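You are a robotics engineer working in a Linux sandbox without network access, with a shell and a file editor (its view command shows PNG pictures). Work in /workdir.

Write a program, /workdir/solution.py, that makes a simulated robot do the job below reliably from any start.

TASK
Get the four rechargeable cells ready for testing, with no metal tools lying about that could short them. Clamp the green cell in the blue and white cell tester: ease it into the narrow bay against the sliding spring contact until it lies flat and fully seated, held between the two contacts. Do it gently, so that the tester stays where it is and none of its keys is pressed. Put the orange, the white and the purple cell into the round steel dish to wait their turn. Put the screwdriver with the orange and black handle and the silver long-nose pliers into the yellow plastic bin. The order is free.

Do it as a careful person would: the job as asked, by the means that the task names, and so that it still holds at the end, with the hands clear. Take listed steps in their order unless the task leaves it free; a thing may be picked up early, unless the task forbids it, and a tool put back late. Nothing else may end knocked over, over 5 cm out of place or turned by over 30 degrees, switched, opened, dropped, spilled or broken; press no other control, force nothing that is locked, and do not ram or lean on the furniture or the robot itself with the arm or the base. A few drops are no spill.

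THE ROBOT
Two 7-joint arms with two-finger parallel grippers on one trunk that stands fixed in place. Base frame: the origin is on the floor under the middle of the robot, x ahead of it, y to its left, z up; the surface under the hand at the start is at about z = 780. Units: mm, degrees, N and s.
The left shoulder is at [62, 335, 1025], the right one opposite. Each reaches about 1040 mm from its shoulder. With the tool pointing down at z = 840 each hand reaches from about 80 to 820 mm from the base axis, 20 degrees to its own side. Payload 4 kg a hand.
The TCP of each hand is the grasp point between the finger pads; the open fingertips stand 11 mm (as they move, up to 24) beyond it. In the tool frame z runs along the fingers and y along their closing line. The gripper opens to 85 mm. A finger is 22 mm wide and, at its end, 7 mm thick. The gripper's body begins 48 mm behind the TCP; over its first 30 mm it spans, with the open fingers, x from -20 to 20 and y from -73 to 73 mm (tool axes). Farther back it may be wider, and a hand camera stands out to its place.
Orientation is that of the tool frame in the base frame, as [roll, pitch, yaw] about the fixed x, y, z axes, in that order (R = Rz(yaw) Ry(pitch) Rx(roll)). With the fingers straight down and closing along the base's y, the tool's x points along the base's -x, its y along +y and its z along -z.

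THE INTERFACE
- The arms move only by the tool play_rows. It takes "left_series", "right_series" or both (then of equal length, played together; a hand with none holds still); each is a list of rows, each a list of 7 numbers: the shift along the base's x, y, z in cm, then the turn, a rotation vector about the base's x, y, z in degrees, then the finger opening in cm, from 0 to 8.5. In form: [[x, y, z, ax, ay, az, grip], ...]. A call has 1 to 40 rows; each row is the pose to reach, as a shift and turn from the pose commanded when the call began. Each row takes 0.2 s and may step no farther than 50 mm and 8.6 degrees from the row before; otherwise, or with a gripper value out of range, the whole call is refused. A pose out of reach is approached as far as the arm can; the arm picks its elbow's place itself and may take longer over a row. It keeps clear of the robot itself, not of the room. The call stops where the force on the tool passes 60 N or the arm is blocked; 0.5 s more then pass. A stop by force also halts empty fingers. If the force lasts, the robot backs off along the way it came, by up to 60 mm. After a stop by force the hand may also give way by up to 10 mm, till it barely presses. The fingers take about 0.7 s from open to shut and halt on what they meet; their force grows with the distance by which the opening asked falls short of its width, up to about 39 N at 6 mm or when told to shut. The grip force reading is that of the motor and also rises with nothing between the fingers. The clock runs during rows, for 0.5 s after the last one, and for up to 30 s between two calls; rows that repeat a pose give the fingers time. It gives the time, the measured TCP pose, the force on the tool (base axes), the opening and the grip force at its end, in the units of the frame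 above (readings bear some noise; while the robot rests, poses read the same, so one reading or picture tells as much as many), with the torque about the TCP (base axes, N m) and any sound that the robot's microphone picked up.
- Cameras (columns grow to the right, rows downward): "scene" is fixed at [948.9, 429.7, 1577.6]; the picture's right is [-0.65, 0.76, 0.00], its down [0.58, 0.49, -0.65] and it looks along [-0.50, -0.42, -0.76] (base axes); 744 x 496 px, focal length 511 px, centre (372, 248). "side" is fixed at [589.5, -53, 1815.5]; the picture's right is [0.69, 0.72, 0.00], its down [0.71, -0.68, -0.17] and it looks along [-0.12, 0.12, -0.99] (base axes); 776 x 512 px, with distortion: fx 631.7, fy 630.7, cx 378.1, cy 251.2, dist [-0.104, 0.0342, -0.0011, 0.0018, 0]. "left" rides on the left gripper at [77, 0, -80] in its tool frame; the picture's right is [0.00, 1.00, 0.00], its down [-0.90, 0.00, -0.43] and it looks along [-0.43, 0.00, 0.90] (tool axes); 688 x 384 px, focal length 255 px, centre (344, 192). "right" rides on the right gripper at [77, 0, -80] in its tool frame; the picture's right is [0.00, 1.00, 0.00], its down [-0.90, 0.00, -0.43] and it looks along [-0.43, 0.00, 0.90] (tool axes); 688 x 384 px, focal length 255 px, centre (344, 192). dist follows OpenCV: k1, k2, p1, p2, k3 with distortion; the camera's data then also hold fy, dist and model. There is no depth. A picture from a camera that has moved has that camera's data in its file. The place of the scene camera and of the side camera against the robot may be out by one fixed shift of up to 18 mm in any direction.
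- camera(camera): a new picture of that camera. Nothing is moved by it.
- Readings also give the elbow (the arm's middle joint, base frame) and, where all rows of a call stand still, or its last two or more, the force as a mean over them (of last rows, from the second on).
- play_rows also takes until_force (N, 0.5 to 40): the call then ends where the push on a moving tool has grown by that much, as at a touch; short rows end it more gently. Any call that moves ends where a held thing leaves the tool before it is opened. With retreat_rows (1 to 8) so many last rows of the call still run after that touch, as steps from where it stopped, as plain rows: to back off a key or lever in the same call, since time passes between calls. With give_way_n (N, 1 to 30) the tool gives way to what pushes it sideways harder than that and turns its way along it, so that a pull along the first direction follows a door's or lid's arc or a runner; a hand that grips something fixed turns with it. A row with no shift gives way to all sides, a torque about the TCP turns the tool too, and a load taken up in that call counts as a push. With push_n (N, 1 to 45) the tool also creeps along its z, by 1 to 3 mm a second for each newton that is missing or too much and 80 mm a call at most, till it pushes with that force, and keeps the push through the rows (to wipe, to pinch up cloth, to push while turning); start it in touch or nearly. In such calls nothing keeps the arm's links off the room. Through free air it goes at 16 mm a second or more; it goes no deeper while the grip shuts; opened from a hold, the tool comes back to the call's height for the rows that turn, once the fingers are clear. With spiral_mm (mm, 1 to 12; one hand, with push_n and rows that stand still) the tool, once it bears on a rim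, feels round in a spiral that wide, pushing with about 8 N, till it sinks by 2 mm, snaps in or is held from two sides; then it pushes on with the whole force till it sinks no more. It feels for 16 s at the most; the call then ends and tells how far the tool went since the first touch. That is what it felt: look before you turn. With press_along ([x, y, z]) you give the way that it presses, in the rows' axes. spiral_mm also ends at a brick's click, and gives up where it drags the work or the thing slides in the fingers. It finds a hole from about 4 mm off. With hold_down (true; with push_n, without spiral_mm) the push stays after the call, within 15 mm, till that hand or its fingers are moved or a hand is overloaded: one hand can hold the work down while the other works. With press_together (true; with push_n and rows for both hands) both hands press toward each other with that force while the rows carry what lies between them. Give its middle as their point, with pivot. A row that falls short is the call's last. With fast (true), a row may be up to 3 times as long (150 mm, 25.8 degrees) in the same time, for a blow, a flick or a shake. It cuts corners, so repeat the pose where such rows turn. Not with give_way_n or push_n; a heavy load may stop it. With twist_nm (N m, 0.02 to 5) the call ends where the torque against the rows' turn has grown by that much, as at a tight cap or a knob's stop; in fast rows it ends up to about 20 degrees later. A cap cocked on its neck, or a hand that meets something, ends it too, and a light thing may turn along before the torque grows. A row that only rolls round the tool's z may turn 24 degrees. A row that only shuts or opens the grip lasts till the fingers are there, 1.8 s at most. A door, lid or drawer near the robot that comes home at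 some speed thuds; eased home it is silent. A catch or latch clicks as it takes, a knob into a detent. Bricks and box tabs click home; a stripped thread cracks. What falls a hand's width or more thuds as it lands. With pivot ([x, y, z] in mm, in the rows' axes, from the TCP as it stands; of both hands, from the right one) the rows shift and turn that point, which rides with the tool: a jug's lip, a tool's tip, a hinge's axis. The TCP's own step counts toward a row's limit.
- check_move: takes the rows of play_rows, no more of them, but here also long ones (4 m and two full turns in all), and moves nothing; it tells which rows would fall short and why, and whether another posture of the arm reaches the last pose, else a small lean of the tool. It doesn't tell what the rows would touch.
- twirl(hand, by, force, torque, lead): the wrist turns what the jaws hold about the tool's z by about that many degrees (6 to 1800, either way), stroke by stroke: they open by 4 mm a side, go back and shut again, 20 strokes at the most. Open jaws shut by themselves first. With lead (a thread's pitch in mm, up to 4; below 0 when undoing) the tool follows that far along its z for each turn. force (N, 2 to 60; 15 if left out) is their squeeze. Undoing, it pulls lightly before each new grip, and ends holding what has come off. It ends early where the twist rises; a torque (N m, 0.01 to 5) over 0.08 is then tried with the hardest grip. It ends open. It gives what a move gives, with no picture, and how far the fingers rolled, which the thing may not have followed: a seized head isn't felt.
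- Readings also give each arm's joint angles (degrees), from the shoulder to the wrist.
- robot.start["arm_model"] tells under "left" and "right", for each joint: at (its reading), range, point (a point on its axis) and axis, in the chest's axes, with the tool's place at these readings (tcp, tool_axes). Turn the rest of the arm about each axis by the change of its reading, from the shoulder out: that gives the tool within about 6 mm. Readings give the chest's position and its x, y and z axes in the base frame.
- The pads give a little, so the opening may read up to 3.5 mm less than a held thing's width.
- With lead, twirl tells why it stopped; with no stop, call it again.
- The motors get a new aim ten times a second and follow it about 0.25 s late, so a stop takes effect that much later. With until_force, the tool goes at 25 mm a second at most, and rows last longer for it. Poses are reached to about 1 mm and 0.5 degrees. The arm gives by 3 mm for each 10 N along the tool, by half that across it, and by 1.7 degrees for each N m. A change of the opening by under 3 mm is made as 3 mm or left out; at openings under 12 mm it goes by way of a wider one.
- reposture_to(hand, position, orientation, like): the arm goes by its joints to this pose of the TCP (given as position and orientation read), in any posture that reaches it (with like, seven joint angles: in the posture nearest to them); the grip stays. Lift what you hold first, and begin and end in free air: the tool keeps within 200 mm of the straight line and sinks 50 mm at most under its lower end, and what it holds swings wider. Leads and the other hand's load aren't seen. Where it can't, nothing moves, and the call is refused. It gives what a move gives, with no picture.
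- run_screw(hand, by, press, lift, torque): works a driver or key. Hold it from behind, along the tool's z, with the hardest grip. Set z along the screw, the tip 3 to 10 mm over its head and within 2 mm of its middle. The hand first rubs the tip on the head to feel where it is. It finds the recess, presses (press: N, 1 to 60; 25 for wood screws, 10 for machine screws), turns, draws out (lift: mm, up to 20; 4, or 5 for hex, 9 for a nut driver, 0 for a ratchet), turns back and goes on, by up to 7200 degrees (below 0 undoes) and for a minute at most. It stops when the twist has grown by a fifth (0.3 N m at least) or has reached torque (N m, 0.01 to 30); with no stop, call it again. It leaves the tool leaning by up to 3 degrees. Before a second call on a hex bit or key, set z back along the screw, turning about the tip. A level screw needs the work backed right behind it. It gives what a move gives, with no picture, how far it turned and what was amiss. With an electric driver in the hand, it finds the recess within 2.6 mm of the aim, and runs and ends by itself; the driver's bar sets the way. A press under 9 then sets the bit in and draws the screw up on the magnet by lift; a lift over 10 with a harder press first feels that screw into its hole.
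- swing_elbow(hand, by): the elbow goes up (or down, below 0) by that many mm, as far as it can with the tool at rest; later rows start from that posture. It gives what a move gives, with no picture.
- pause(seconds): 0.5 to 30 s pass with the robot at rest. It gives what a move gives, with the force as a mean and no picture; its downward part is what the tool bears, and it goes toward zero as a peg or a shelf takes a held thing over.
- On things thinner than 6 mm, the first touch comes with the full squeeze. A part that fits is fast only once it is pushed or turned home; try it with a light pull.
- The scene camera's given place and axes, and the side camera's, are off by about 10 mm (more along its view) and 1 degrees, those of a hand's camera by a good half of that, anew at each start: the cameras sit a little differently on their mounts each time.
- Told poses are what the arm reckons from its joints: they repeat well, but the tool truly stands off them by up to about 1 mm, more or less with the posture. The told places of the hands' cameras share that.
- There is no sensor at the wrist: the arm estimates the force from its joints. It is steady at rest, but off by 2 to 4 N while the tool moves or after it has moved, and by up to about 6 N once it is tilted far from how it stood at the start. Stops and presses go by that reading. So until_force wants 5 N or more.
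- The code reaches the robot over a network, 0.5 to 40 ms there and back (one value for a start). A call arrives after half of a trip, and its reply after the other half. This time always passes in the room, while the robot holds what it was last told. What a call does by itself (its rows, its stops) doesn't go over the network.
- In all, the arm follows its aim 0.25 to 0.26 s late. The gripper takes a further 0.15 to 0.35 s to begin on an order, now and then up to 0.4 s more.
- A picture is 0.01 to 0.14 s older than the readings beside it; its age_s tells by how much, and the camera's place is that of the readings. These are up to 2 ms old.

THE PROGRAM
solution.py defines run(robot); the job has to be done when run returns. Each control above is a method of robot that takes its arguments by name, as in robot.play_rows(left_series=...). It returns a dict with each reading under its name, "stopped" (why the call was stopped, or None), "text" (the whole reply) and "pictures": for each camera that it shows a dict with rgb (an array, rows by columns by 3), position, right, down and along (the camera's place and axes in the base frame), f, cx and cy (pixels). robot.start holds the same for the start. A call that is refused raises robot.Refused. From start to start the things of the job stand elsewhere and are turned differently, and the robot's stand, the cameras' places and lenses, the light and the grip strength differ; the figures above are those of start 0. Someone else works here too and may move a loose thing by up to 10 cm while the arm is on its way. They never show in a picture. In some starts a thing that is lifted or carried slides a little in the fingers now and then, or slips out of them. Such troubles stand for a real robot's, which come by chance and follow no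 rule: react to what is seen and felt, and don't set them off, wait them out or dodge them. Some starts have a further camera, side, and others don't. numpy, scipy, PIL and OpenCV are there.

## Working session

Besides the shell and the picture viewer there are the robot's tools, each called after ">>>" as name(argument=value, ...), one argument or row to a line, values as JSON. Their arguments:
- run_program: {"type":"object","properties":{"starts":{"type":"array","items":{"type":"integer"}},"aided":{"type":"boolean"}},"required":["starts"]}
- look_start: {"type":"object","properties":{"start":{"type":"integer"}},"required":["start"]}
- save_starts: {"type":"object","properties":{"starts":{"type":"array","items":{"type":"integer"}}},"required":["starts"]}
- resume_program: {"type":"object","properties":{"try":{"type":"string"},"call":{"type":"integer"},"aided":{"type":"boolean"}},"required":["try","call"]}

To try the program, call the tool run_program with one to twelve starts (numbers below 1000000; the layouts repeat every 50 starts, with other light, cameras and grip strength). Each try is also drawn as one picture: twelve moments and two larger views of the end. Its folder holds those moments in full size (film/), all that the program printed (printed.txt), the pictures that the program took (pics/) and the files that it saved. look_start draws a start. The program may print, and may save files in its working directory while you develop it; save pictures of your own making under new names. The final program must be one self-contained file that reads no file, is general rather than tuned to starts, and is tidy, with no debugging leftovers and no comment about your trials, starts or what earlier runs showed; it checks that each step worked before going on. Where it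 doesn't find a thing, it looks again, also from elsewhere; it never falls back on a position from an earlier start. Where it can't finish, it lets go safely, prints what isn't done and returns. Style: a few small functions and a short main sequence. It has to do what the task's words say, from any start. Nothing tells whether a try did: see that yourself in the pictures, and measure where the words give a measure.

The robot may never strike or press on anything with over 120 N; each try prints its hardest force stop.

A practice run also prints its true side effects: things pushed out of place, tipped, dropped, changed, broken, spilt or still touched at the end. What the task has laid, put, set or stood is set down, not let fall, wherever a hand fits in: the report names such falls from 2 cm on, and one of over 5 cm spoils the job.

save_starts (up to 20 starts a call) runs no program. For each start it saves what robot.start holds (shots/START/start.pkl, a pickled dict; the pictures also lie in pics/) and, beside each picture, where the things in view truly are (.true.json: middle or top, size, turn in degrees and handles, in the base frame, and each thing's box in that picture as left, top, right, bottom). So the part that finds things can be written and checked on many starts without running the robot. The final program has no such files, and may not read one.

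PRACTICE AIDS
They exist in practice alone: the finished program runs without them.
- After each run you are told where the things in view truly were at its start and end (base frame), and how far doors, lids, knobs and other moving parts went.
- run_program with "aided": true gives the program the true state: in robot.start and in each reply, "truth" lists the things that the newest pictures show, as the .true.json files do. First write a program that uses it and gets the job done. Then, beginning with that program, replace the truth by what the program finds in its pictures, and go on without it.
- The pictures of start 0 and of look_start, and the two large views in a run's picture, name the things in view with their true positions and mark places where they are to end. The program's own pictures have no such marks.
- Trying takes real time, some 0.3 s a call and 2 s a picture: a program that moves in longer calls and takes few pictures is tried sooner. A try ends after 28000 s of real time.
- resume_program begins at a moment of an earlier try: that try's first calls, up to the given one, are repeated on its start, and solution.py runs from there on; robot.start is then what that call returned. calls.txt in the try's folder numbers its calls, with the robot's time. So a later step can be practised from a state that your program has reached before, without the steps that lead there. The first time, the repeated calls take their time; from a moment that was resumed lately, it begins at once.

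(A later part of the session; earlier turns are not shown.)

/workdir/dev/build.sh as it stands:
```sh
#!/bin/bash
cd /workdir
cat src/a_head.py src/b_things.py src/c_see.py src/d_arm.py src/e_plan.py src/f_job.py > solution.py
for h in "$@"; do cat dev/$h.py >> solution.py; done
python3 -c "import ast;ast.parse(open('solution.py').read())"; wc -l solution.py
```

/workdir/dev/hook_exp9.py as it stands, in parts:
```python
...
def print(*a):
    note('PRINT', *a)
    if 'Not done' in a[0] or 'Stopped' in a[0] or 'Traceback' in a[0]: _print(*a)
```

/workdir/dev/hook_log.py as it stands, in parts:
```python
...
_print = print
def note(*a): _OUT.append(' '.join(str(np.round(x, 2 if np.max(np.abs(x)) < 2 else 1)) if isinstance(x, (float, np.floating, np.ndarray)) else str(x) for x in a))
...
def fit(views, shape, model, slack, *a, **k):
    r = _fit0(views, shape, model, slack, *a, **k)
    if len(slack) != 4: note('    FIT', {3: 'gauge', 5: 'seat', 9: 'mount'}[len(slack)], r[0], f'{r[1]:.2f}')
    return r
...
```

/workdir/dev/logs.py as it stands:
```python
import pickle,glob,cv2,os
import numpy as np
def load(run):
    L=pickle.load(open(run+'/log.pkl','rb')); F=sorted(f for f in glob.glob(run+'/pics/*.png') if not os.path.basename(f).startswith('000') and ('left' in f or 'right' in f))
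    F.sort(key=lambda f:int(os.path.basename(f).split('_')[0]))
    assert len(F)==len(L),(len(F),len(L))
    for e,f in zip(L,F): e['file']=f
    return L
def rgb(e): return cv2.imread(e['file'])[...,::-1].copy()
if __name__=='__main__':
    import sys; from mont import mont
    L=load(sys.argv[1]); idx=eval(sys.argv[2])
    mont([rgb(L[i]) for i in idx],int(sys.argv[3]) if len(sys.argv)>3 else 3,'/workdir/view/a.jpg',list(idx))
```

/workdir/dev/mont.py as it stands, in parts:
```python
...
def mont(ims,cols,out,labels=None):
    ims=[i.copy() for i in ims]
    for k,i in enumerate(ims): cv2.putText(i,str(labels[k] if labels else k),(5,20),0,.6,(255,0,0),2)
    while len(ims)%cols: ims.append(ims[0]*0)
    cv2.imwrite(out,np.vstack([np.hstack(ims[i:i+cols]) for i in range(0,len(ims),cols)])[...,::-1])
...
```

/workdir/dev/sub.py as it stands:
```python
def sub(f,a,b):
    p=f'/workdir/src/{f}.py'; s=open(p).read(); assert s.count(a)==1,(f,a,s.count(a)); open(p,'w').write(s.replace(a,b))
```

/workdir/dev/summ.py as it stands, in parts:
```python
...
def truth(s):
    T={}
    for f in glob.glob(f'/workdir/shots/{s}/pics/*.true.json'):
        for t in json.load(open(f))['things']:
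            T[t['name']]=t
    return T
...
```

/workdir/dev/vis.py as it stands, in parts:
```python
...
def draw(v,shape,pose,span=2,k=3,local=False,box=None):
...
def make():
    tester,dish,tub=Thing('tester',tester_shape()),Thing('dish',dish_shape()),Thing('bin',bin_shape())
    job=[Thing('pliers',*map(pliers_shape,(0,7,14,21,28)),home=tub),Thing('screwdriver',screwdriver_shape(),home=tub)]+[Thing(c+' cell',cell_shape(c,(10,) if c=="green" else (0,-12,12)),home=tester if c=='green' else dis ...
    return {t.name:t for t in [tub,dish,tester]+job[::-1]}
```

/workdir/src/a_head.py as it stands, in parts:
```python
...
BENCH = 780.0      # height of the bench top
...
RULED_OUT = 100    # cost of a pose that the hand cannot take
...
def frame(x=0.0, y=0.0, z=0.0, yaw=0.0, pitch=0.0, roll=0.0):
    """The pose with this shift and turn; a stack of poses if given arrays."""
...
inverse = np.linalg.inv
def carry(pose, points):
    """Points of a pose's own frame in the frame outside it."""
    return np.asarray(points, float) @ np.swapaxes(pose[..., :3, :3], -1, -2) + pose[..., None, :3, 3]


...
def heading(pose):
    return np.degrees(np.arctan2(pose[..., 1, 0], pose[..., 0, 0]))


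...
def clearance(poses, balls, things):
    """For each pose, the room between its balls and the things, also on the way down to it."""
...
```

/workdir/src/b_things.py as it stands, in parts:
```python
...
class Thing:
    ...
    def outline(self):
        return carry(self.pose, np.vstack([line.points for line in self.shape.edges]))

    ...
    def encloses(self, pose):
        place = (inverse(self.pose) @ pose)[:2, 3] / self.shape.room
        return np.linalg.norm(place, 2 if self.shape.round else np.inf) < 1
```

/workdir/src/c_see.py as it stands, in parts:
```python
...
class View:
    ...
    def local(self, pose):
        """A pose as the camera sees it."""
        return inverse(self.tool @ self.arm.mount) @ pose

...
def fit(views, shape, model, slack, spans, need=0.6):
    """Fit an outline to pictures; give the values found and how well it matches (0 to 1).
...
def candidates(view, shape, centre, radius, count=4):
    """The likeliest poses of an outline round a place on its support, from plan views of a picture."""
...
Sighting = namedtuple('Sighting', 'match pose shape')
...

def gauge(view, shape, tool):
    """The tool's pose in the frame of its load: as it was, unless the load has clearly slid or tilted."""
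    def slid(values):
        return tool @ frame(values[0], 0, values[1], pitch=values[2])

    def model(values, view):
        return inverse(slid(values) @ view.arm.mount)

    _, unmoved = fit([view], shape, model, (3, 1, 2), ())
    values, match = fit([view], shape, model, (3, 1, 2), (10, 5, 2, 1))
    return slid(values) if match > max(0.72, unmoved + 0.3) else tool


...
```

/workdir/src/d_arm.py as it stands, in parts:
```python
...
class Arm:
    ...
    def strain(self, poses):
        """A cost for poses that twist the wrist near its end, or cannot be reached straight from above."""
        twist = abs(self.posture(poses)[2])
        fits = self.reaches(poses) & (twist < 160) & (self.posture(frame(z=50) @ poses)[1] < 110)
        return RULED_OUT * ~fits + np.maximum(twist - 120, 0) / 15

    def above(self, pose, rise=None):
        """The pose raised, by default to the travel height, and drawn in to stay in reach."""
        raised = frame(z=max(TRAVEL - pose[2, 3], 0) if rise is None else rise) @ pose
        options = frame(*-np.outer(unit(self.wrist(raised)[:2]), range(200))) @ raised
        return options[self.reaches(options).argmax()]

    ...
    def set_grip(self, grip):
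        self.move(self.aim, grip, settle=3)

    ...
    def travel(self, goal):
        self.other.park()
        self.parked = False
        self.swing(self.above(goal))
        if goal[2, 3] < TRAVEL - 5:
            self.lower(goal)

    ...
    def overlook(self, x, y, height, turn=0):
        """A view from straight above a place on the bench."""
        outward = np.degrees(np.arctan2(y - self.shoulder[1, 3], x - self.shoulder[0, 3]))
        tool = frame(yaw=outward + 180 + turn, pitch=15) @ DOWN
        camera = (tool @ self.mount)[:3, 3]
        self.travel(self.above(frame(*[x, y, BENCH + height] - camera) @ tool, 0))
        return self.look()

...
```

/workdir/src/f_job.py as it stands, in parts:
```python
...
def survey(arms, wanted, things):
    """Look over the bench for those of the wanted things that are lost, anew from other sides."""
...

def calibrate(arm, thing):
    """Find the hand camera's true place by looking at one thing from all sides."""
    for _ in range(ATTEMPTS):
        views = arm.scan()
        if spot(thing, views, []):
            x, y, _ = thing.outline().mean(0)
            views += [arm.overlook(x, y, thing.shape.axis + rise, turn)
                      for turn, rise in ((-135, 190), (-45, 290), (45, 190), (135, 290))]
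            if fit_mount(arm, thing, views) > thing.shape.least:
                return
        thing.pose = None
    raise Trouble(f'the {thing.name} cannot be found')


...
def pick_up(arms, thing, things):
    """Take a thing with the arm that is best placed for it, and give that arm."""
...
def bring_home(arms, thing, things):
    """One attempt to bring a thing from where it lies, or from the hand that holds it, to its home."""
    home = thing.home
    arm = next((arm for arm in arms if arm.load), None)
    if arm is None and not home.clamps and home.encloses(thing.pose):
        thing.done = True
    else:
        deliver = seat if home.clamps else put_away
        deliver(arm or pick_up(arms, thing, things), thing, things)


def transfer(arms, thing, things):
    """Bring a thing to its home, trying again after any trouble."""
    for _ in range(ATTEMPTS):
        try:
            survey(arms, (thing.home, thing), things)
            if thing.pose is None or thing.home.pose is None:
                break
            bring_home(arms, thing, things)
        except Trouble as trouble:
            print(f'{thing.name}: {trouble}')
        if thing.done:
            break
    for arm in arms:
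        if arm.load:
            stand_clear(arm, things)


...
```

```bash
cd /workdir/dev; python3 - <<'EOF'
import sys,re; sys.path.insert(0,'/workdir/dev')
from vis import *
ims=[];lab=[]
L=load('/workdir/runs/064_start18')
for i,e in enumerate(L[:40]):
    t=e['truth'].get('long-nose pliers',{})
    if i>18 and t:
        im=rgb(e); q=(inverse(e['tool']@e['mount'])@[*t['centre'],1])[:3]; px=q[:2]/q[2]*e['pic']['f']+[e['pic']['cx'],e['pic']['cy']]
        if 30<px[0]<660 and 20<px[1]<300: ims.append(cv2.resize(cv2.getRectSubPix(im,(190,190),tuple(map(float,px))),(300,300))); lab.append(f"{i} {e['side'][0]} z{e['tool'][2,3]:.0f}")
print(L[22]['truth'].get('long-nose pliers'),lab); mont(ims[:8],4,'/workdir/view/a.jpg',lab)
EOF
```

```text
{'name': 'long-nose pliers', 'centre': [527.0, 94.0, 815.0], 'size': [60.0, 143.0, 7.0], 'yaw': 84.0, 'tilt': 22, 'foot_top_z': [793.0, 837.0]} ['19 l z990', '20 l z982', '21 l z982', '24 l z1012', '25 l z1012', '26 r z1002', '27 r z1002', '28 l z1082', '29 l z1082', '31 r z1072', '32 l z1062', '33 l z1062', '35 r z1052', '36 l z990', '37 l z858', '38 l z990', '39 l z989']
```

View /workdir/view/a.jpg

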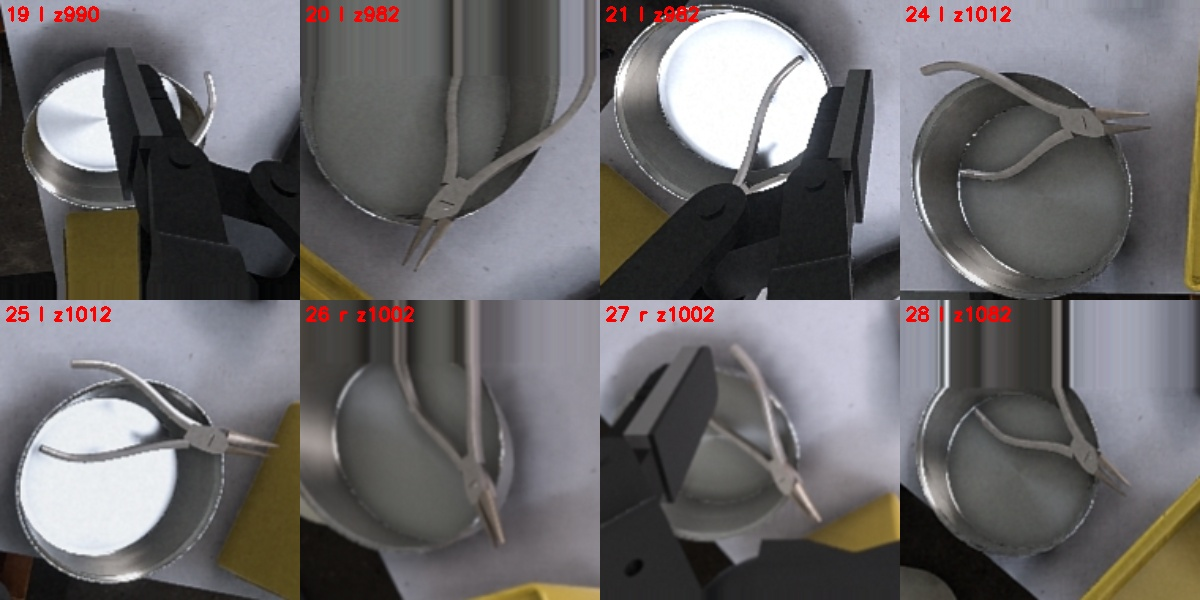

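```bash
cd /workdir/dev; python3 - <<'EOF'
from sub import sub
sub('f_job','''    """Carry the load to a little above a tool pose, given in its home's frame."""
    home = arm.load.home
    arm.travel(arm.above(home.pose @ target))
''','''    """Carry the load to a little above a tool pose, given in its home's frame.

    The bin and the dish are entered from the open bench, so that nothing is carried over the other.
    """
    home = arm.load.home
    beside = arm.above(frame(y=-170) @ home.pose @ target)
    if not home.clamps and not home.encloses(arm.aim) and arm.strain(beside) < RULED_OUT:
        arm.travel(beside)
    arm.travel(arm.above(home.pose @ target))
''')
sub('e_plan',"    floor = thing.pose[2, 3] + min(1.2, shape.axis - shape.bite)\n","    floor = carry(thing.pose, shape.body[:, :3])[:, 2].min() - max(shape.axis - 1.2, shape.bite)\n")
EOF
cat > hook_exp10.py <<'EOF'

# ======== drop the tools on the dish and take pictures
def transfer(arms, thing, things):
    thing.done = True
    if 'cell' in thing.name: return
    T = {t.name: t for t in things}; dish = T['dish']; _JOB[0] = thing.name
    if thing.name == 'screwdriver' and int(dish.pose[0, 3]) % 2 == 0 and False: return
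    rng = np.random.default_rng(int(thing.pose[0, 3] * 100))
    arm = pick_up(arms, thing, things); a = rng.uniform(0, 6.28); r = rng.uniform(0, 60)
    on = T['dish'] if thing.name == _WHICH else T['bin']
    if on is not dish: a, r = rng.choice([0, -1.57]) , 0
    for _ in range(50):
        c = on.pose[:2, 3] + (r * np.array([np.cos(a), min(np.sin(a), 0.3)]) if on is dish else [[105, -20], [20, -70]][int(a != 0)])
        tool = arm.above(frame(*c, 800, rng.uniform(0, 360)) @ frame(*-thing.shape.body[:6, :3].mean(0)) @ arm.grasp.tool)
        if arm.strain(tool) < 3: break
    arm.travel(tool); arm.set_grip(arm.gap + 12); arm.load = None; arm.set_grip(85)
    x, y, _ = on.outline().mean(0); _JOB[0] = 'askew ' + thing.name + ' ' + on.name
    for turn, dx, dy in ((0, 0, 0), (-70, 45, 0), (70, -25, 40), (0, -25, -40)):
        arms[0].overlook(x + dx, y + dy, on.shape.axis + 230, turn)
    _JOB[0] = None
def recheck(*a): pass
_WHICH = 'pliers'
EOF
cd ..; dev/build.sh tr hook_log hook_exp10
```

```text
1156 solution.py
```

>>> run_program(
  starts=[5,18,31,44,7,22],
  aided=true,
)

```text
start 5: the program ran to its end; ended at 243 s after 84 calls; force stops 0; side effects: pliers was dropped, not set down; long-nose pliers was let fall 15 cm into its place; picture: runs/065_start5/film.png
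truly, at the start (base frame, mm): green rechargeable cell middle [292.0, -41.0, 787.0], turned 19.0 degrees; cell tester bay top [414.0, -207.0, 798.0], turned -78.0 degrees; orange rechargeable cell middle [288.0, -129.0, 787.0], turned 34.0 degrees; steel parts dish middle [570.0, 110.0, 801.0], turned -90.0 degrees; white rechargeable cell middle [580.0, -145.0, 787.0], turned -95.0 degrees; purple rechargeable cell middle [359.0, -103.0, 787.0], turned 140.0 degrees; cross screwdriver middle [541.0, -55.0, 795.0], turned 170.0 degrees; hardware bin middle [335.0, 115.0, 842.0], turned -90.0 degrees; long-nose pliers middle [705.0, 81.0, 783.0], turned -180.0 degrees; tester off button middle [408.0, -229.0, 800.0], slid to -0.0 (shut 0.0, open 2.0); tester zero button middle [420.0, -226.0, 800.0], slid to -0.0 (shut 0.0, open 2.0); tester hold button middle [432.0, -225.0, 800.0], slid to -0.0 (shut 0.0, open 2.0); tester test button middle [445.0, -223.0, 800.0], slid to -0.0 (shut 0.0, open 2.0); tester on button middle [459.0, -221.0, 800.0], slid to -0.0 (shut 0.0, open 2.0); blue and white cell tester middle [455.0, -209.0, 795.0], turned -90.0 degrees; shielding bag with spare parts middle [356.0, -229.0, 786.0], turned -90.0 degrees
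truly, at the end (base frame, mm): green rechargeable cell middle [292.0, -41.0, 787.0], turned 19.0 degrees; cell tester bay top [414.0, -207.0, 798.0], turned -78.0 degrees; orange rechargeable cell middle [288.0, -129.0, 787.0], turned 34.0 degrees; steel parts dish middle [570.0, 110.0, 801.0], turned -90.0 degrees; white rechargeable cell middle [580.0, -145.0, 787.0], turned -95.0 degrees; purple rechargeable cell middle [359.0, -103.0, 787.0], turned 140.0 degrees; cross screwdriver middle [536.0, -76.0, 793.0], turned 168.0 degrees; hardware bin middle [335.0, 115.0, 842.0], turned -90.0 degrees; long-nose pliers middle [592.0, -27.0, 819.0], turned -34.0 degrees; red link wire middle [278.0, -560.0, 849.0]; red link wire middle [281.0, -549.0, 846.0]; black link wire middle [270.0, -556.0, 846.0]; sensor wire middle [347.0, -482.0, 835.0]; black link wire middle [284.0, -561.0, 839.0]; fan wire middle [316.0, -580.0, 839.0]; red meter wire middle [325.0, -586.0, 835.0]
truly, parts that move: tester off button slides from 0 (shut) to 2 (open) mm: -0 at the start, -0 to -0 on the way, -0 at the end; tester zero button slides from 0 (shut) to 2 (open) mm: -0 at the start, -0 to -0 on the way, -0 at the end; tester hold button slides from 0 (shut) to 2 (open) mm: -0 at the start, -0 to -0 on the way, -0 at the end; tester test button slides from 0 (shut) to 2 (open) mm: -0 at the start, -0 to -0 on the way, -0 at the end; tester on button slides from 0 (shut) to 2 (open) mm: -0 at the start, -0 to -0 on the way, -0 at the end; pliers handle turns from 0 (shut) to 28 (open) degrees: -0 at the start, -0 to 6.3 on the way, 6.1 at the end; alcohol spray trigger turns from 0 (shut) to 20 (open) degrees: -0 at the start, -0 to -0 on the way, -0 at the end; tester spring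 contact slides from 0 (shut) to 4 (open) mm: -0 at the start, -0 to -0 on the way, -0 at the end
Stopped: the hand met something
Not done: the white cell could not be seen to lie in the dish.
Not done: the purple cell could not be seen to lie in the dish.
Not done: the orange cell could not be seen to lie in the dish.
Not done: the green cell could not be seen to lie in the tester.

start 18: the program ran to its end; ended at 290 s after 100 calls; force stops 0; side effects: screwdriver was dropped, not set down; pliers was dropped, not set down; cross screwdriver was let fall 18 cm into its place; long-nose pliers was let fall 13 cm into its place; picture: runs/065_start18/film.png
truly, at the start (base frame, mm): green rechargeable cell middle [267.0, -27.0, 787.0], turned 80.0 degrees; cell tester bay top [414.0, -207.0, 798.0], turned -78.0 degrees; orange rechargeable cell middle [287.0, -112.0, 787.0], turned -150.0 degrees; steel parts dish middle [545.0, 124.0, 801.0], turned 47.0 degrees; white rechargeable cell middle [600.0, -150.0, 787.0], turned -90.0 degrees; purple rechargeable cell middle [353.0, -94.0, 787.0], turned 7.0 degrees; cross screwdriver middle [541.0, -77.0, 795.0], turned -20.0 degrees; hardware bin middle [300.0, 115.0, 842.0], turned -95.0 degrees; long-nose pliers middle [792.0, 155.0, 783.0], turned 69.0 degrees; tester off button middle [408.0, -229.0, 800.0], slid to -0.0 (shut 0.0, open 2.0); tester zero button middle [420.0, -226.0, 800.0], slid to -0.0 (shut 0.0, open 2.0); inlet wire middle [314.0, -343.0, 817.0]; tester hold button middle [432.0, -225.0, 800.0], slid to -0.0 (shut 0.0, open 2.0); tester test button middle [445.0, -223.0, 800.0], slid to -0.0 (shut 0.0, open 2.0); earth wire middle [325.0, -333.0, 806.0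]; shielding bag with spare parts middle [356.0, -230.0, 786.0], turned -90.0 degrees
truly, at the end (base frame, mm): green rechargeable cell middle [267.0, -27.0, 787.0], turned 80.0 degrees; cell tester bay top [414.0, -207.0, 798.0], turned -78.0 degrees; orange rechargeable cell middle [287.0, -112.0, 787.0], turned -150.0 degrees; steel parts dish middle [545.0, 124.0, 801.0], turned 47.0 degrees; white rechargeable cell middle [600.0, -150.0, 787.0], turned -90.0 degrees; purple rechargeable cell middle [353.0, -94.0, 787.0], turned 7.0 degrees; cross screwdriver middle [330.0, 109.0, 792.0], turned -146.0 degrees; hardware bin middle [300.0, 115.0, 842.0], turned -95.0 degrees; long-nose pliers middle [521.0, 88.0, 818.0], turned -51.0 degrees; red link wire middle [278.0, -560.0, 849.0]; red link wire middle [281.0, -549.0, 846.0]; black link wire middle [270.0, -556.0, 846.0]; sensor wire middle [347.0, -482.0, 835.0]; black link wire middle [284.0, -561.0, 839.0]; fan wire middle [316.0, -580.0, 839.0]; red meter wire middle [325.0, -586.0, 835.0]
truly, parts that move: tester off button slides from 0 (shut) to 2 (open) mm: -0 at the start, -0 to -0 on the way, -0 at the end; tester zero button slides from 0 (shut) to 2 (open) mm: -0 at the start, -0 to -0 on the way, -0 at the end; tester hold button slides from 0 (shut) to 2 (open) mm: -0 at the start, -0 to -0 on the way, -0 at the end; tester test button slides from 0 (shut) to 2 (open) mm: -0 at the start, -0 to -0 on the way, -0 at the end; pliers handle turns from 0 (shut) to 28 (open) degrees: -0 at the start, -0 to 0.4 on the way, 0.4 at the end; tester on button slides from 0 (shut) to 2 (open) mm: -0 at the start, -0 to -0 on the way, -0 at the end; alcohol spray trigger turns from 0 (shut) to 20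 (open) degrees: -0 at the start, -0 to -0 on the way, -0 at the end; tester spring contact slides from 0 (shut) to 4 (open) mm: -0 at the start, -0 to -0 on the way, -0 at the end

start 31: the program ran to its end; ended at 272 s after 98 calls; force stops 0; side effects: screwdriver was dropped, not set down; pliers was dropped, not set down; cross screwdriver was let fall 18 cm into its place; long-nose pliers was let fall 14 cm into its place; picture: runs/065_start31/film.png
truly, at the start (base frame, mm): green rechargeable cell middle [323.0, -61.0, 787.0], turned 47.0 degrees; cell tester bay top [464.0, -207.0, 798.0], turned -78.0 degrees; orange rechargeable cell middle [359.0, -147.0, 787.0], turned -115.0 degrees; steel parts dish middle [620.0, 110.0, 801.0], turned -90.0 degrees; white rechargeable cell middle [577.0, -135.0, 787.0], turned 95.0 degrees; purple rechargeable cell middle [420.0, -110.0, 787.0], turned -90.0 degrees; cross screwdriver middle [580.0, -40.0, 795.0], turned -10.0 degrees; hardware bin middle [385.0, 115.0, 842.0], turned -90.0 degrees; long-nose pliers middle [770.0, 17.0, 783.0], turned 168.0 degrees; tester off button middle [458.0, -229.0, 800.0], slid to -0.0 (shut 0.0, open 2.0); tester zero button middle [470.0, -226.0, 800.0], slid to -0.0 (shut 0.0, open 2.0); tester hold button middle [482.0, -225.0, 800.0], slid to -0.0 (shut 0.0, open 2.0); tester test button middle [495.0, -223.0, 800.0], slid to -0.0 (shut 0.0, open 2.0); tester on button middle [509.0, -221.0, 800.0], slid to -0.0 (shut 0.0, open 2.0); shielding bag with spare parts middle [406.0, -230.0, 786.0], turned -90.0 degrees; inlet wire middle [364.0, -343.0, 817.0]
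truly, at the end (base frame, mm): green rechargeable cell middle [323.0, -61.0, 787.0], turned 47.0 degrees; cell tester bay top [464.0, -207.0, 798.0], turned -78.0 degrees; orange rechargeable cell middle [359.0, -147.0, 787.0], turned -115.0 degrees; steel parts dish middle [619.0, 110.0, 801.0], turned -90.0 degrees; white rechargeable cell middle [577.0, -135.0, 787.0], turned 95.0 degrees; purple rechargeable cell middle [420.0, -110.0, 787.0], turned -90.0 degrees; cross screwdriver middle [394.0, 78.0, 792.0], turned 168.0 degrees; hardware bin middle [385.0, 115.0, 842.0], turned -90.0 degrees; long-nose pliers middle [600.0, 105.0, 814.0], turned -124.0 degrees; black link wire middle [320.0, -556.0, 846.0]; red link wire middle [328.0, -560.0, 849.0]; red link wire middle [331.0, -549.0, 846.0]; black link wire middle [334.0, -561.0, 839.0]; yellow control board middle [273.0, -550.0, 815.0], turned -90.0 degrees; sensor wire middle [397.0, -482.0, 835.0]; fan wire middle [366.0, -580.0, 839.0]
truly, parts that move: tester off button slides from 0 (shut) to 2 (open) mm: -0 at the start, -0 to -0 on the way, -0 at the end; tester zero button slides from 0 (shut) to 2 (open) mm: -0 at the start, -0 to -0 on the way, -0 at the end; tester hold button slides from 0 (shut) to 2 (open) mm: -0 at the start, -0 to -0 on the way, -0 at the end; tester test button slides from 0 (shut) to 2 (open) mm: -0 at the start, -0 to -0 on the way, -0 at the end; tester on button slides from 0 (shut) to 2 (open) mm: -0 at the start, -0 to -0 on the way, -0 at the end; pliers handle turns from 0 (shut) to 28 (open) degrees: -0 at the start, -0 to 4.6 on the way, 4.6 at the end; mains fan rotor turns from 0 (shut) to 360 (open) degrees: -0 at the start, -0 to -0 on the way, -0 at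 the end; tester spring contact slides from 0 (shut) to 4 (open) mm: -0 at the start, -0 to -0 on the way, -0 at the end

start 44: the program ran to its end; ended at 266 s after 98 calls; force stops 0; side effects: screwdriver was dropped, not set down; pliers was dropped, not set down; cross screwdriver was let fall 14 cm into its place; long-nose pliers was let fall 14 cm into its place; picture: runs/065_start44/film.png
truly, at the start (base frame, mm): green rechargeable cell middle [383.0, -60.0, 787.0], turned -71.0 degrees; cell tester bay top [464.0, -207.0, 798.0], turned -78.0 degrees; orange rechargeable cell middle [347.0, -118.0, 787.0], turned 159.0 degrees; steel parts dish middle [620.0, 110.0, 801.0], turned -90.0 degrees; white rechargeable cell middle [663.0, -138.0, 787.0], turned -143.0 degrees; purple rechargeable cell middle [420.0, -110.0, 787.0], turned -90.0 degrees; cross screwdriver middle [580.0, -40.0, 795.0], turned -10.0 degrees; hardware bin middle [385.0, 115.0, 842.0], turned -90.0 degrees; long-nose pliers middle [766.0, 14.0, 783.0], turned -155.0 degrees; shielding bag with spare parts middle [406.0, -230.0, 786.0], turned -90.0 degrees; mains fan rotor middle [323.0, -303.0, 800.0], turned to -0.0 degrees (shut 0.0, open 360.0); inlet wire middle [364.0, -343.0, 817.0]; earth wire middle [375.0, -333.0, 806.0]; black barrel plug middle [412.0, -275.0, 785.0], turned -92.0 degrees; brown live wire middle [362.0, -346.0, 806.0]; black mains panel middle [317.0, -307.0, 799.0], turned -90.0 degrees
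truly, at the end (base frame, mm): green rechargeable cell middle [383.0, -60.0, 787.0], turned -71.0 degrees; cell tester bay top [464.0, -207.0, 798.0], turned -78.0 degrees; orange rechargeable cell middle [347.0, -118.0, 787.0], turned 159.0 degrees; steel parts dish middle [620.0, 110.0, 801.0], turned -90.0 degrees; white rechargeable cell middle [663.0, -138.0, 787.0], turned -143.0 degrees; purple rechargeable cell middle [420.0, -110.0, 787.0], turned -90.0 degrees; cross screwdriver middle [608.0, 87.0, 829.0], turned -117.0 degrees; hardware bin middle [379.0, 114.0, 842.0], turned -91.0 degrees; long-nose pliers middle [612.0, 81.0, 814.0], turned -87.0 degrees; black link wire middle [320.0, -556.0, 846.0]; red link wire middle [328.0, -560.0, 849.0]; red link wire middle [331.0, -549.0, 846.0]; black link wire middle [334.0, -561.0, 839.0]; yellow control board middle [273.0, -550.0, 815.0], turned -90.0 degrees; sensor wire middle [397.0, -482.0, 835.0]; fan wire middle [366.0, -580.0, 839.0]
truly, parts that move: mains fan rotor turns from 0 (shut) to 360 (open) degrees: -0 at the start, -0 to -0 on the way, -0 at the end; pliers handle turns from 0 (shut) to 28 (open) degrees: -0 at the start, -0 to 6.9 on the way, 6.9 at the end; tester off button slides from 0 (shut) to 2 (open) mm: -0 at the start, -0 to -0 on the way, -0 at the end; tester zero button slides from 0 (shut) to 2 (open) mm: -0 at the start, -0 to -0 on the way, -0 at the end; tester hold button slides from 0 (shut) to 2 (open) mm: -0 at the start, -0 to -0 on the way, -0 at the end; tester test button slides from 0 (shut) to 2 (open) mm: -0 at the start, -0 to -0 on the way, -0 at the end; tester on button slides from 0 (shut) to 2 (open) mm: -0 at the start, -0 to -0 on the way, -0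 at the end; tester spring contact slides from 0 (shut) to 4 (open) mm: -0 at the start, -0 to -0 on the way, -0 at the end

start 7: the program ran to its end; ended at 275 s after 98 calls; force stops 0; side effects: screwdriver was dropped, not set down; pliers was dropped, not set down; cross screwdriver was let fall 15 cm into its place; long-nose pliers was let fall 15 cm into its place; picture: runs/065_start7/film.png
truly, at the start (base frame, mm): green rechargeable cell middle [340.0, 20.0, 787.0], turned 156.0 degrees; cell tester bay top [464.0, -107.0, 798.0], turned -78.0 degrees; orange rechargeable cell middle [344.0, -49.0, 787.0], turned -10.0 degrees; steel parts dish middle [613.0, 231.0, 801.0], turned 96.0 degrees; white rechargeable cell middle [653.0, -36.0, 787.0], turned 34.0 degrees; purple rechargeable cell middle [420.0, -10.0, 787.0], turned -90.0 degrees; cross screwdriver middle [614.0, 28.0, 795.0], turned -177.0 degrees; hardware bin middle [374.0, 202.0, 842.0], turned 105.0 degrees; long-nose pliers middle [831.0, 228.0, 783.0], turned -74.0 degrees; tester off button middle [458.0, -129.0, 800.0], slid to -0.0 (shut 0.0, open 2.0); tester zero button middle [470.0, -126.0, 800.0], slid to -0.0 (shut 0.0, open 2.0); inlet wire middle [364.0, -243.0, 817.0]; tester hold button middle [482.0, -125.0, 800.0], slid to -0.0 (shut 0.0, open 2.0); shielding bag with spare parts middle [406.0, -130.0, 786.0], turned -90.0 degrees; mains fan rotor middle [323.0, -203.0, 800.0], turned to -0.0 degrees (shut 0.0, open 360.0); tester test button middle [495.0, -123.0, 800.0], slid to -0.0 (shut 0.0, open 2.0)
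truly, at the end (base frame, mm): green rechargeable cell middle [340.0, 20.0, 787.0], turned 156.0 degrees; cell tester bay top [464.0, -107.0, 798.0], turned -78.0 degrees; orange rechargeable cell middle [344.0, -49.0, 787.0], turned -10.0 degrees; steel parts dish middle [613.0, 231.0, 801.0], turned 96.0 degrees; white rechargeable cell middle [653.0, -36.0, 787.0], turned 34.0 degrees; purple rechargeable cell middle [420.0, -10.0, 787.0], turned -90.0 degrees; cross screwdriver middle [387.0, 49.0, 795.0], turned -24.0 degrees; hardware bin middle [374.0, 202.0, 842.0], turned 105.0 degrees; long-nose pliers middle [670.0, 121.0, 783.0], turned -45.0 degrees; red link wire middle [328.0, -460.0, 849.0]; black link wire middle [320.0, -456.0, 846.0]; red link wire middle [331.0, -449.0, 846.0]; black link wire middle [334.0, -461.0, 839.0]; fan wire middle [366.0, -480.0, 839.0]; yellow control board middle [273.0, -450.0, 815.0], turned -90.0 degrees; red meter wire middle [375.0, -486.0, 835.0]
truly, parts that move: tester off button slides from 0 (shut) to 2 (open) mm: -0 at the start, -0 to -0 on the way, -0 at the end; tester zero button slides from 0 (shut) to 2 (open) mm: -0 at the start, -0 to -0 on the way, -0 at the end; tester hold button slides from 0 (shut) to 2 (open) mm: -0 at the start, -0 to -0 on the way, -0 at the end; mains fan rotor turns from 0 (shut) to 360 (open) degrees: -0 at the start, -0 to -0 on the way, -0 at the end; tester test button slides from 0 (shut) to 2 (open) mm: -0 at the start, -0 to -0 on the way, -0 at the end; alcohol spray trigger turns from 0 (shut) to 20 (open) degrees: -0 at the start, -0 to -0 on the way, -0 at the end; tester on button slides from 0 (shut) to 2 (open) mm: -0 at the start, -0 to -0 on the way, -0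 at the end; tester spring contact slides from 0 (shut) to 4 (open) mm: -0 at the start, -0 to -0 on the way, -0 at the end

start 22: the program ran to its end; ended at 275 s after 98 calls; force stops 0; side effects: screwdriver was dropped, not set down; pliers was dropped, not set down; cross screwdriver was let fall 6 cm into its place; long-nose pliers was let fall 16 cm into its place; picture: runs/065_start22/film.png
truly, at the start (base frame, mm): green rechargeable cell middle [320.0, -47.0, 787.0], turned 90.0 degrees; cell tester bay top [464.0, -157.0, 798.0], turned -78.0 degrees; orange rechargeable cell middle [310.0, -80.0, 787.0], turned -90.0 degrees; steel parts dish middle [620.0, 160.0, 801.0], turned -90.0 degrees; white rechargeable cell middle [651.0, -114.0, 787.0], turned 77.0 degrees; purple rechargeable cell middle [437.0, -71.0, 787.0], turned -151.0 degrees; cross screwdriver middle [491.0, -2.0, 795.0], turned 4.0 degrees; hardware bin middle [385.0, 165.0, 842.0], turned -90.0 degrees; long-nose pliers middle [776.0, 104.0, 783.0], turned -164.0 degrees; tester off button middle [458.0, -179.0, 800.0], slid to -0.0 (shut 0.0, open 2.0); tester zero button middle [470.0, -176.0, 800.0], slid to -0.0 (shut 0.0, open 2.0); tester hold button middle [482.0, -175.0, 800.0], slid to -0.0 (shut 0.0, open 2.0); tester test button middle [495.0, -173.0, 800.0], slid to -0.0 (shut 0.0, open 2.0); tester on button middle [509.0, -171.0, 800.0], slid to -0.0 (shut 0.0, open 2.0); inlet wire middle [364.0, -293.0, 817.0]; earth wire middle [375.0, -283.0, 806.0]
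truly, at the end (base frame, mm): green rechargeable cell middle [320.0, -47.0, 787.0], turned 90.0 degrees; cell tester bay top [464.0, -157.0, 798.0], turned -78.0 degrees; orange rechargeable cell middle [310.0, -80.0, 787.0], turned -90.0 degrees; steel parts dish middle [620.0, 160.0, 801.0], turned -90.0 degrees; white rechargeable cell middle [651.0, -114.0, 787.0], turned 77.0 degrees; purple rechargeable cell middle [437.0, -71.0, 787.0], turned -151.0 degrees; cross screwdriver middle [447.0, 107.0, 916.0], turned -143.0 degrees; hardware bin middle [385.0, 165.0, 842.0], turned -90.0 degrees; long-nose pliers middle [539.0, 78.0, 809.0], turned 138.0 degrees; red link wire middle [328.0, -510.0, 849.0]; black link wire middle [320.0, -506.0, 846.0]; red link wire middle [331.0, -499.0, 846.0]; black link wire middle [334.0, -511.0, 839.0]; yellow control board middle [273.0, -500.0, 815.0], turned -90.0 degrees; fan wire middle [366.0, -530.0, 839.0]; sensor wire middle [397.0, -432.0, 835.0]
truly, parts that move: tester off button slides from 0 (shut) to 2 (open) mm: -0 at the start, -0 to -0 on the way, -0 at the end; tester zero button slides from 0 (shut) to 2 (open) mm: -0 at the start, -0 to -0 on the way, -0 at the end; tester hold button slides from 0 (shut) to 2 (open) mm: -0 at the start, -0 to -0 on the way, -0 at the end; tester test button slides from 0 (shut) to 2 (open) mm: -0 at the start, -0 to -0 on the way, -0 at the end; tester on button slides from 0 (shut) to 2 (open) mm: -0 at the start, -0 to -0 on the way, -0 at the end; pliers handle turns from 0 (shut) to 28 (open) degrees: -0 at the start, -0 to 0.5 on the way, 0 at the end; mains fan rotor turns from 0 (shut) to 360 (open) degrees: -0 at the start, -0 to -0 on the way, -0 at the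 end; tester spring contact slides from 0 (shut) to 4 (open) mm: -0 at the start, -0 to -0 on the way, -0 at the end
```

```bash
cd /workdir/dev; cat > ask.py <<'EOF'
import sys,re,glob; sys.path.insert(0,'/workdir/dev')
from vis import *
from multiprocessing import Pool
N={'pliers':'long-nose pliers','screwdriver':'cross screwdriver'}
def askew(thing,views,centre):
    def sighting(shape,pose,spans):
        values,match=fit(views,shape,lambda values,view:view.local(pose@frame(*values)),(15,15,30,15,30,30 if not shape.round else .1),spans)
        return Sighting(match,pose@frame(*values),shape)
    shape=thing.shapes[0]; out=[]
    for view in views[:VIEWS]:
        for pose in candidates(view,shape,centre,130,COUNT):
            out.append(sighting(shape,pose,(14,14,10,7,4,2)))
    best=max(out,key=lambda s:s.match)
    fin=[sighting(sh,best.pose,(7,4,2,2)) for sh in thing.shapes[:3]]
    return max(fin,key=lambda s:s.match),sorted([round(s.match,2) for s in out])[::-1]
VIEWS,COUNT=4,2
def work(a):
    run,job=a; L=[e for e in load(run) if e['job']==job]; k,on=job.split()[1:]
    arm=NS(mount=L[0]['mount'],calibrated=True); V=[view(e,arm) for e in L]; T=make(); t0=time.time()
    home=T[on]; home.pose=L[0]['known'][on]
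    s,ms=askew(T[k],V,np.array([*home.pose[:2,3],BENCH+(25 if on=='dish' else 110)]))
    tr=next((e['truth'][N[k]] for e in L if N[k] in e['truth']),{})
    c=carry(s.pose,[(-30 if k=='pliers' else 55,0,s.shape.axis)])[0]
    txt=f"{run[-8:]} {job} m={s.match:.2f} {c.round()} tilt {np.degrees(np.arccos(s.pose[2,2])):.0f} truth {tr.get('centre')} {tr.get('tilt')} {ms} {time.time()-t0:.0f}s"
    return txt,draw(V[0],s.shape,s.pose,box=210)
if __name__=='__main__':
    jobs=[(r,j) for r in sorted(glob.glob('/workdir/runs/065_*')) for j in sorted({e['job'] for e in load(r) if (e['job'] or '').startswith('askew')})]
    with Pool(2) as p: R=p.map(work,jobs)
    for t,_ in R: print(t)
    mont([r[1] for r in R],6,'/workdir/view/a.jpg')
EOF
time python3 ask.py
```

```text
_start18 askew pliers dish m=0.43 [523.  54. 816.] tilt 23 truth [521.0, 88.0, 818.0] 18 [np.float64(0.4), np.float64(0.38), np.float64(0.38), np.float64(0.36), np.float64(0.35), np.float64(0.35), np.float64(0.31), np.float64(0.28)] 2s
_start18 askew screwdriver bin m=0.90 [331. 110. 795.] tilt 2 truth [330.0, 109.0, 792.0] 173 [np.float64(0.9), np.float64(0.9), np.float64(0.9), np.float64(0.9), np.float64(0.43), np.float64(0.43), np.float64(0.43), np.float64(0.42)] 2s
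_start22 askew pliers dish m=0.73 [548.  69. 812.] tilt 19 truth [539.0, 78.0, 809.0] 160 [np.float64(0.74), np.float64(0.74), np.float64(0.74), np.float64(0.74), np.float64(0.51), np.float64(0.34), np.float64(0.34), np.float64(0.3)] 2s
_start22 askew screwdriver bin m=0.75 [450. 109. 914.] tilt 6 truth [447.0, 107.0, 916.0] 7 [np.float64(0.75), np.float64(0.75), np.float64(0.75), np.float64(0.75), np.float64(0.17), np.float64(0.15), np.float64(0.12), np.float64(0.12)] 3s
_start31 askew pliers dish m=0.66 [606. 117. 811.] tilt 11 truth [600.0, 105.0, 814.0] 14 [np.float64(0.56), np.float64(0.56), np.float64(0.55), np.float64(0.41), np.float64(0.37), np.float64(0.35), np.float64(0.33), np.float64(0.31)] 2s
_start31 askew screwdriver bin m=0.89 [396.  77. 796.] tilt 1 truth [394.0, 78.0, 792.0] 170 [np.float64(0.89), np.float64(0.89), np.float64(0.89), np.float64(0.42), np.float64(0.42), np.float64(0.42), np.float64(0.15), np.float64(0.14)] 3s
_start44 askew pliers dish m=0.60 [604.  77. 821.] tilt 17 truth [604.0, 62.0, 818.0] 18 [np.float64(0.6), np.float64(0.6), np.float64(0.6), np.float64(0.6), np.float64(0.41), np.float64(0.37), np.float64(0.24), np.float64(0.22)] 3s
_start44 askew screwdriver bin m=0.18 [266.  25. 811.] tilt 30 truth [608.0, 87.0, 829.0] 88 [np.float64(0.18), np.float64(0.18), np.float64(0.16), np.float64(0.15), np.float64(0.15), np.float64(0.15), np.float64(0.13), np.float64(0.07)] 4s
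5_start5 askew pliers dish m=0.83 [579. -21. 816.] tilt 19 truth [591.0, -27.0, 819.0] 17 [np.float64(0.65), np.float64(0.65), np.float64(0.39), np.float64(0.39), np.float64(0.39), np.float64(0.39), np.float64(0.31), np.float64(0.21)] 3s
5_start7 askew pliers dish m=0.82 [659. 129. 787.] tilt 1 truth [670.0, 121.0, 783.0] 0 [np.float64(0.82), np.float64(0.82), np.float64(0.82), np.float64(0.82), np.float64(0.41), np.float64(0.38), np.float64(0.38), np.float64(0.21)] 3s
5_start7 askew screwdriver bin m=0.59 [383.  50. 792.] tilt 5 truth [387.0, 49.0, 795.0] 0 [np.float64(0.59), np.float64(0.59), np.float64(0.59), np.float64(0.2), np.float64(0.1), np.float64(0.1), np.float64(0.09), np.float64(0.07)] 3s
real	0m17.761s
user	0m33.926s
sys	0m0.492s
```

View /workdir/view/a.jpg

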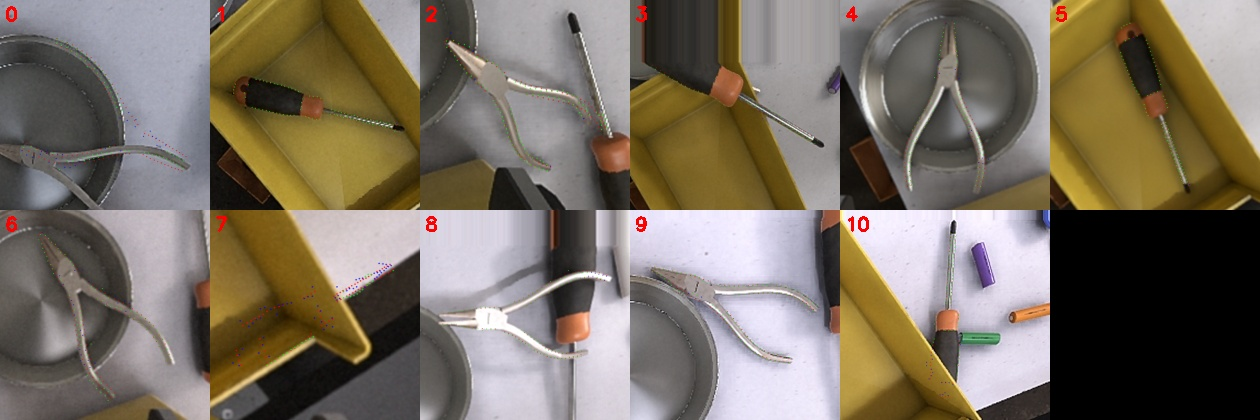

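```bash
cd /workdir/dev; python3 - <<'EOF'
from sub import sub
sub('c_see','''def gauge(view, shape, tool):''','''def spot_askew(thing, views, container):
    """Find a thing that rests on a container, by fitting its height and tilt to several pictures as well."""
    def sighting(shape, pose):
        values, match = fit(views, shape, lambda values, view: view.local(pose @ frame(*values)),
                            (15, 15, 30, 15, 30, 0.1 if shape.round else 30), (14, 14, 10, 7, 4, 2))
        return Sighting(match, pose @ frame(*values), shape)

    centre = container.pose[:3, 3] + (0, 0, 0.7 * container.shape.axis)
    sightings = [each for view, shape in product(views, thing.shapes) for pose in candidates(view, shape, centre, 130)
                 for each in [sighting(shape, pose)] if each.match > 0.9 * shape.least]
    if sightings:
        _, pose, thing.shape = max(sightings, key=lambda each: each.match)
        flat = frame(*pose[:2, 3], BENCH + container.shape.floor * container.encloses(pose), heading(pose))
        heights = [carry(each, thing.shape.body[:, :3])[:, 2] for each in (pose, flat)]
        thing.pose = flat if np.allclose(*heights, rtol=0, atol=6) else pose


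def gauge(view, shape, tool):''')
sub('f_job','''def calibrate(arm, thing):''','''def rummage(arm, thing, things):
    """Look closely at the dish and the bin for a thing that is lost, or that seems to cut through a rim."""
    containers = [other for other in things if other.shape.room and not other.clamps and other.pose is not None]
    for container in containers[::-1]:
        if thing.pose is None or clearance(thing.pose[None], thing.shape.body, [container]) < -3:
            x, y = container.pose[:2, 3]
            views = [arm.overlook(x + dx, y + dy, container.shape.axis + 230, turn)
                     for dx, dy, turn in ((50, 0, -45), (-50, 0, -45), (0, 40, 45), (0, -60, 45))]
            spot_askew(thing, views, container)


def calibrate(arm, thing):''')
sub('f_job','''            survey(arms, (thing.home, thing), things)
''','''            survey(arms, (thing.home, thing), things)
            if not any(arm.load for arm in arms):
                rummage(arms[0], thing, things)
''')
sub('f_job','''    if arm is None and not home.clamps and home.encloses(thing.pose):
''','''    sunk = thing.pose[2, 3] < BENCH + home.shape.axis / 2
    if arm is None and not home.clamps and home.encloses(thing.pose) and sunk:
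''')
EOF
cat > hook_exp11.py <<'EOF'

# ======== drop the tools on the dish or the bin, then do the job
_transfer1, _SEEN = transfer, []
def transfer(arms, thing, things):
    if 'cell' in thing.name: thing.done = True; return
    if thing.name not in _SEEN:
        _SEEN.append(thing.name); T = {t.name: t for t in things}; rng = np.random.default_rng(int(thing.pose[0, 3] * 100))
        arm = pick_up(arms, thing, things); a = rng.uniform(0, 6.28); r = rng.uniform(0, 50)
        for _ in range(50):
            c = T['dish'].pose[:2, 3] + r * np.array([np.cos(a), min(np.sin(a), 0)])
            tool = arm.above(frame(*c, 800, rng.uniform(0, 360)) @ frame(*-thing.shape.body[:6, :3].mean(0)) @ arm.grasp.tool)
            if arm.strain(tool) < 3: break
        arm.travel(tool); arm.set_grip(arm.gap + 12); arm.load = None; note('DROP', thing.name, c); thing.pose = None
    _transfer1(arms, thing, things)
def recheck(*a): pass
_sa0 = spot_askew
def spot_askew(thing, views, c):
    _sa0(thing, views, c); t = next((v.truth[k] for v in views for k in v.truth if k.endswith(thing.name)), {})
    note('ASKEW', thing.name, c.name, *(() if thing.pose is None else (carry(thing.pose, [(-30 if thing.name == 'pliers' else 55, 0, thing.shape.axis)])[0], float(np.degrees(np.arccos(thing.pose[2, 2]))))), 'true', t.get('centre'), t.get('tilt'))
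def print(*a):
    note('PRINT', *a)
    if 'Not done' in a[0] or 'Stopped' in a[0] or 'Traceback' in a[0]: _print(*a)
EOF
cd ..; sed -i "s/{3: 'gauge', 5: 'seat', 9: 'mount'}\[len(slack)\], r\[0\], f'{r\[1\]:.2f}')/{3: 'gauge', 5: 'seat', 9: 'mount'}[len(slack)], r[0], f'{r[1]:.2f}')/; s/if len(slack) != 4: note/if len(slack) not in (4, 6): note/" dev/hook_log.py; dev/build.sh tr hook_log hook_exp11
```

```text
1187 solution.py
```

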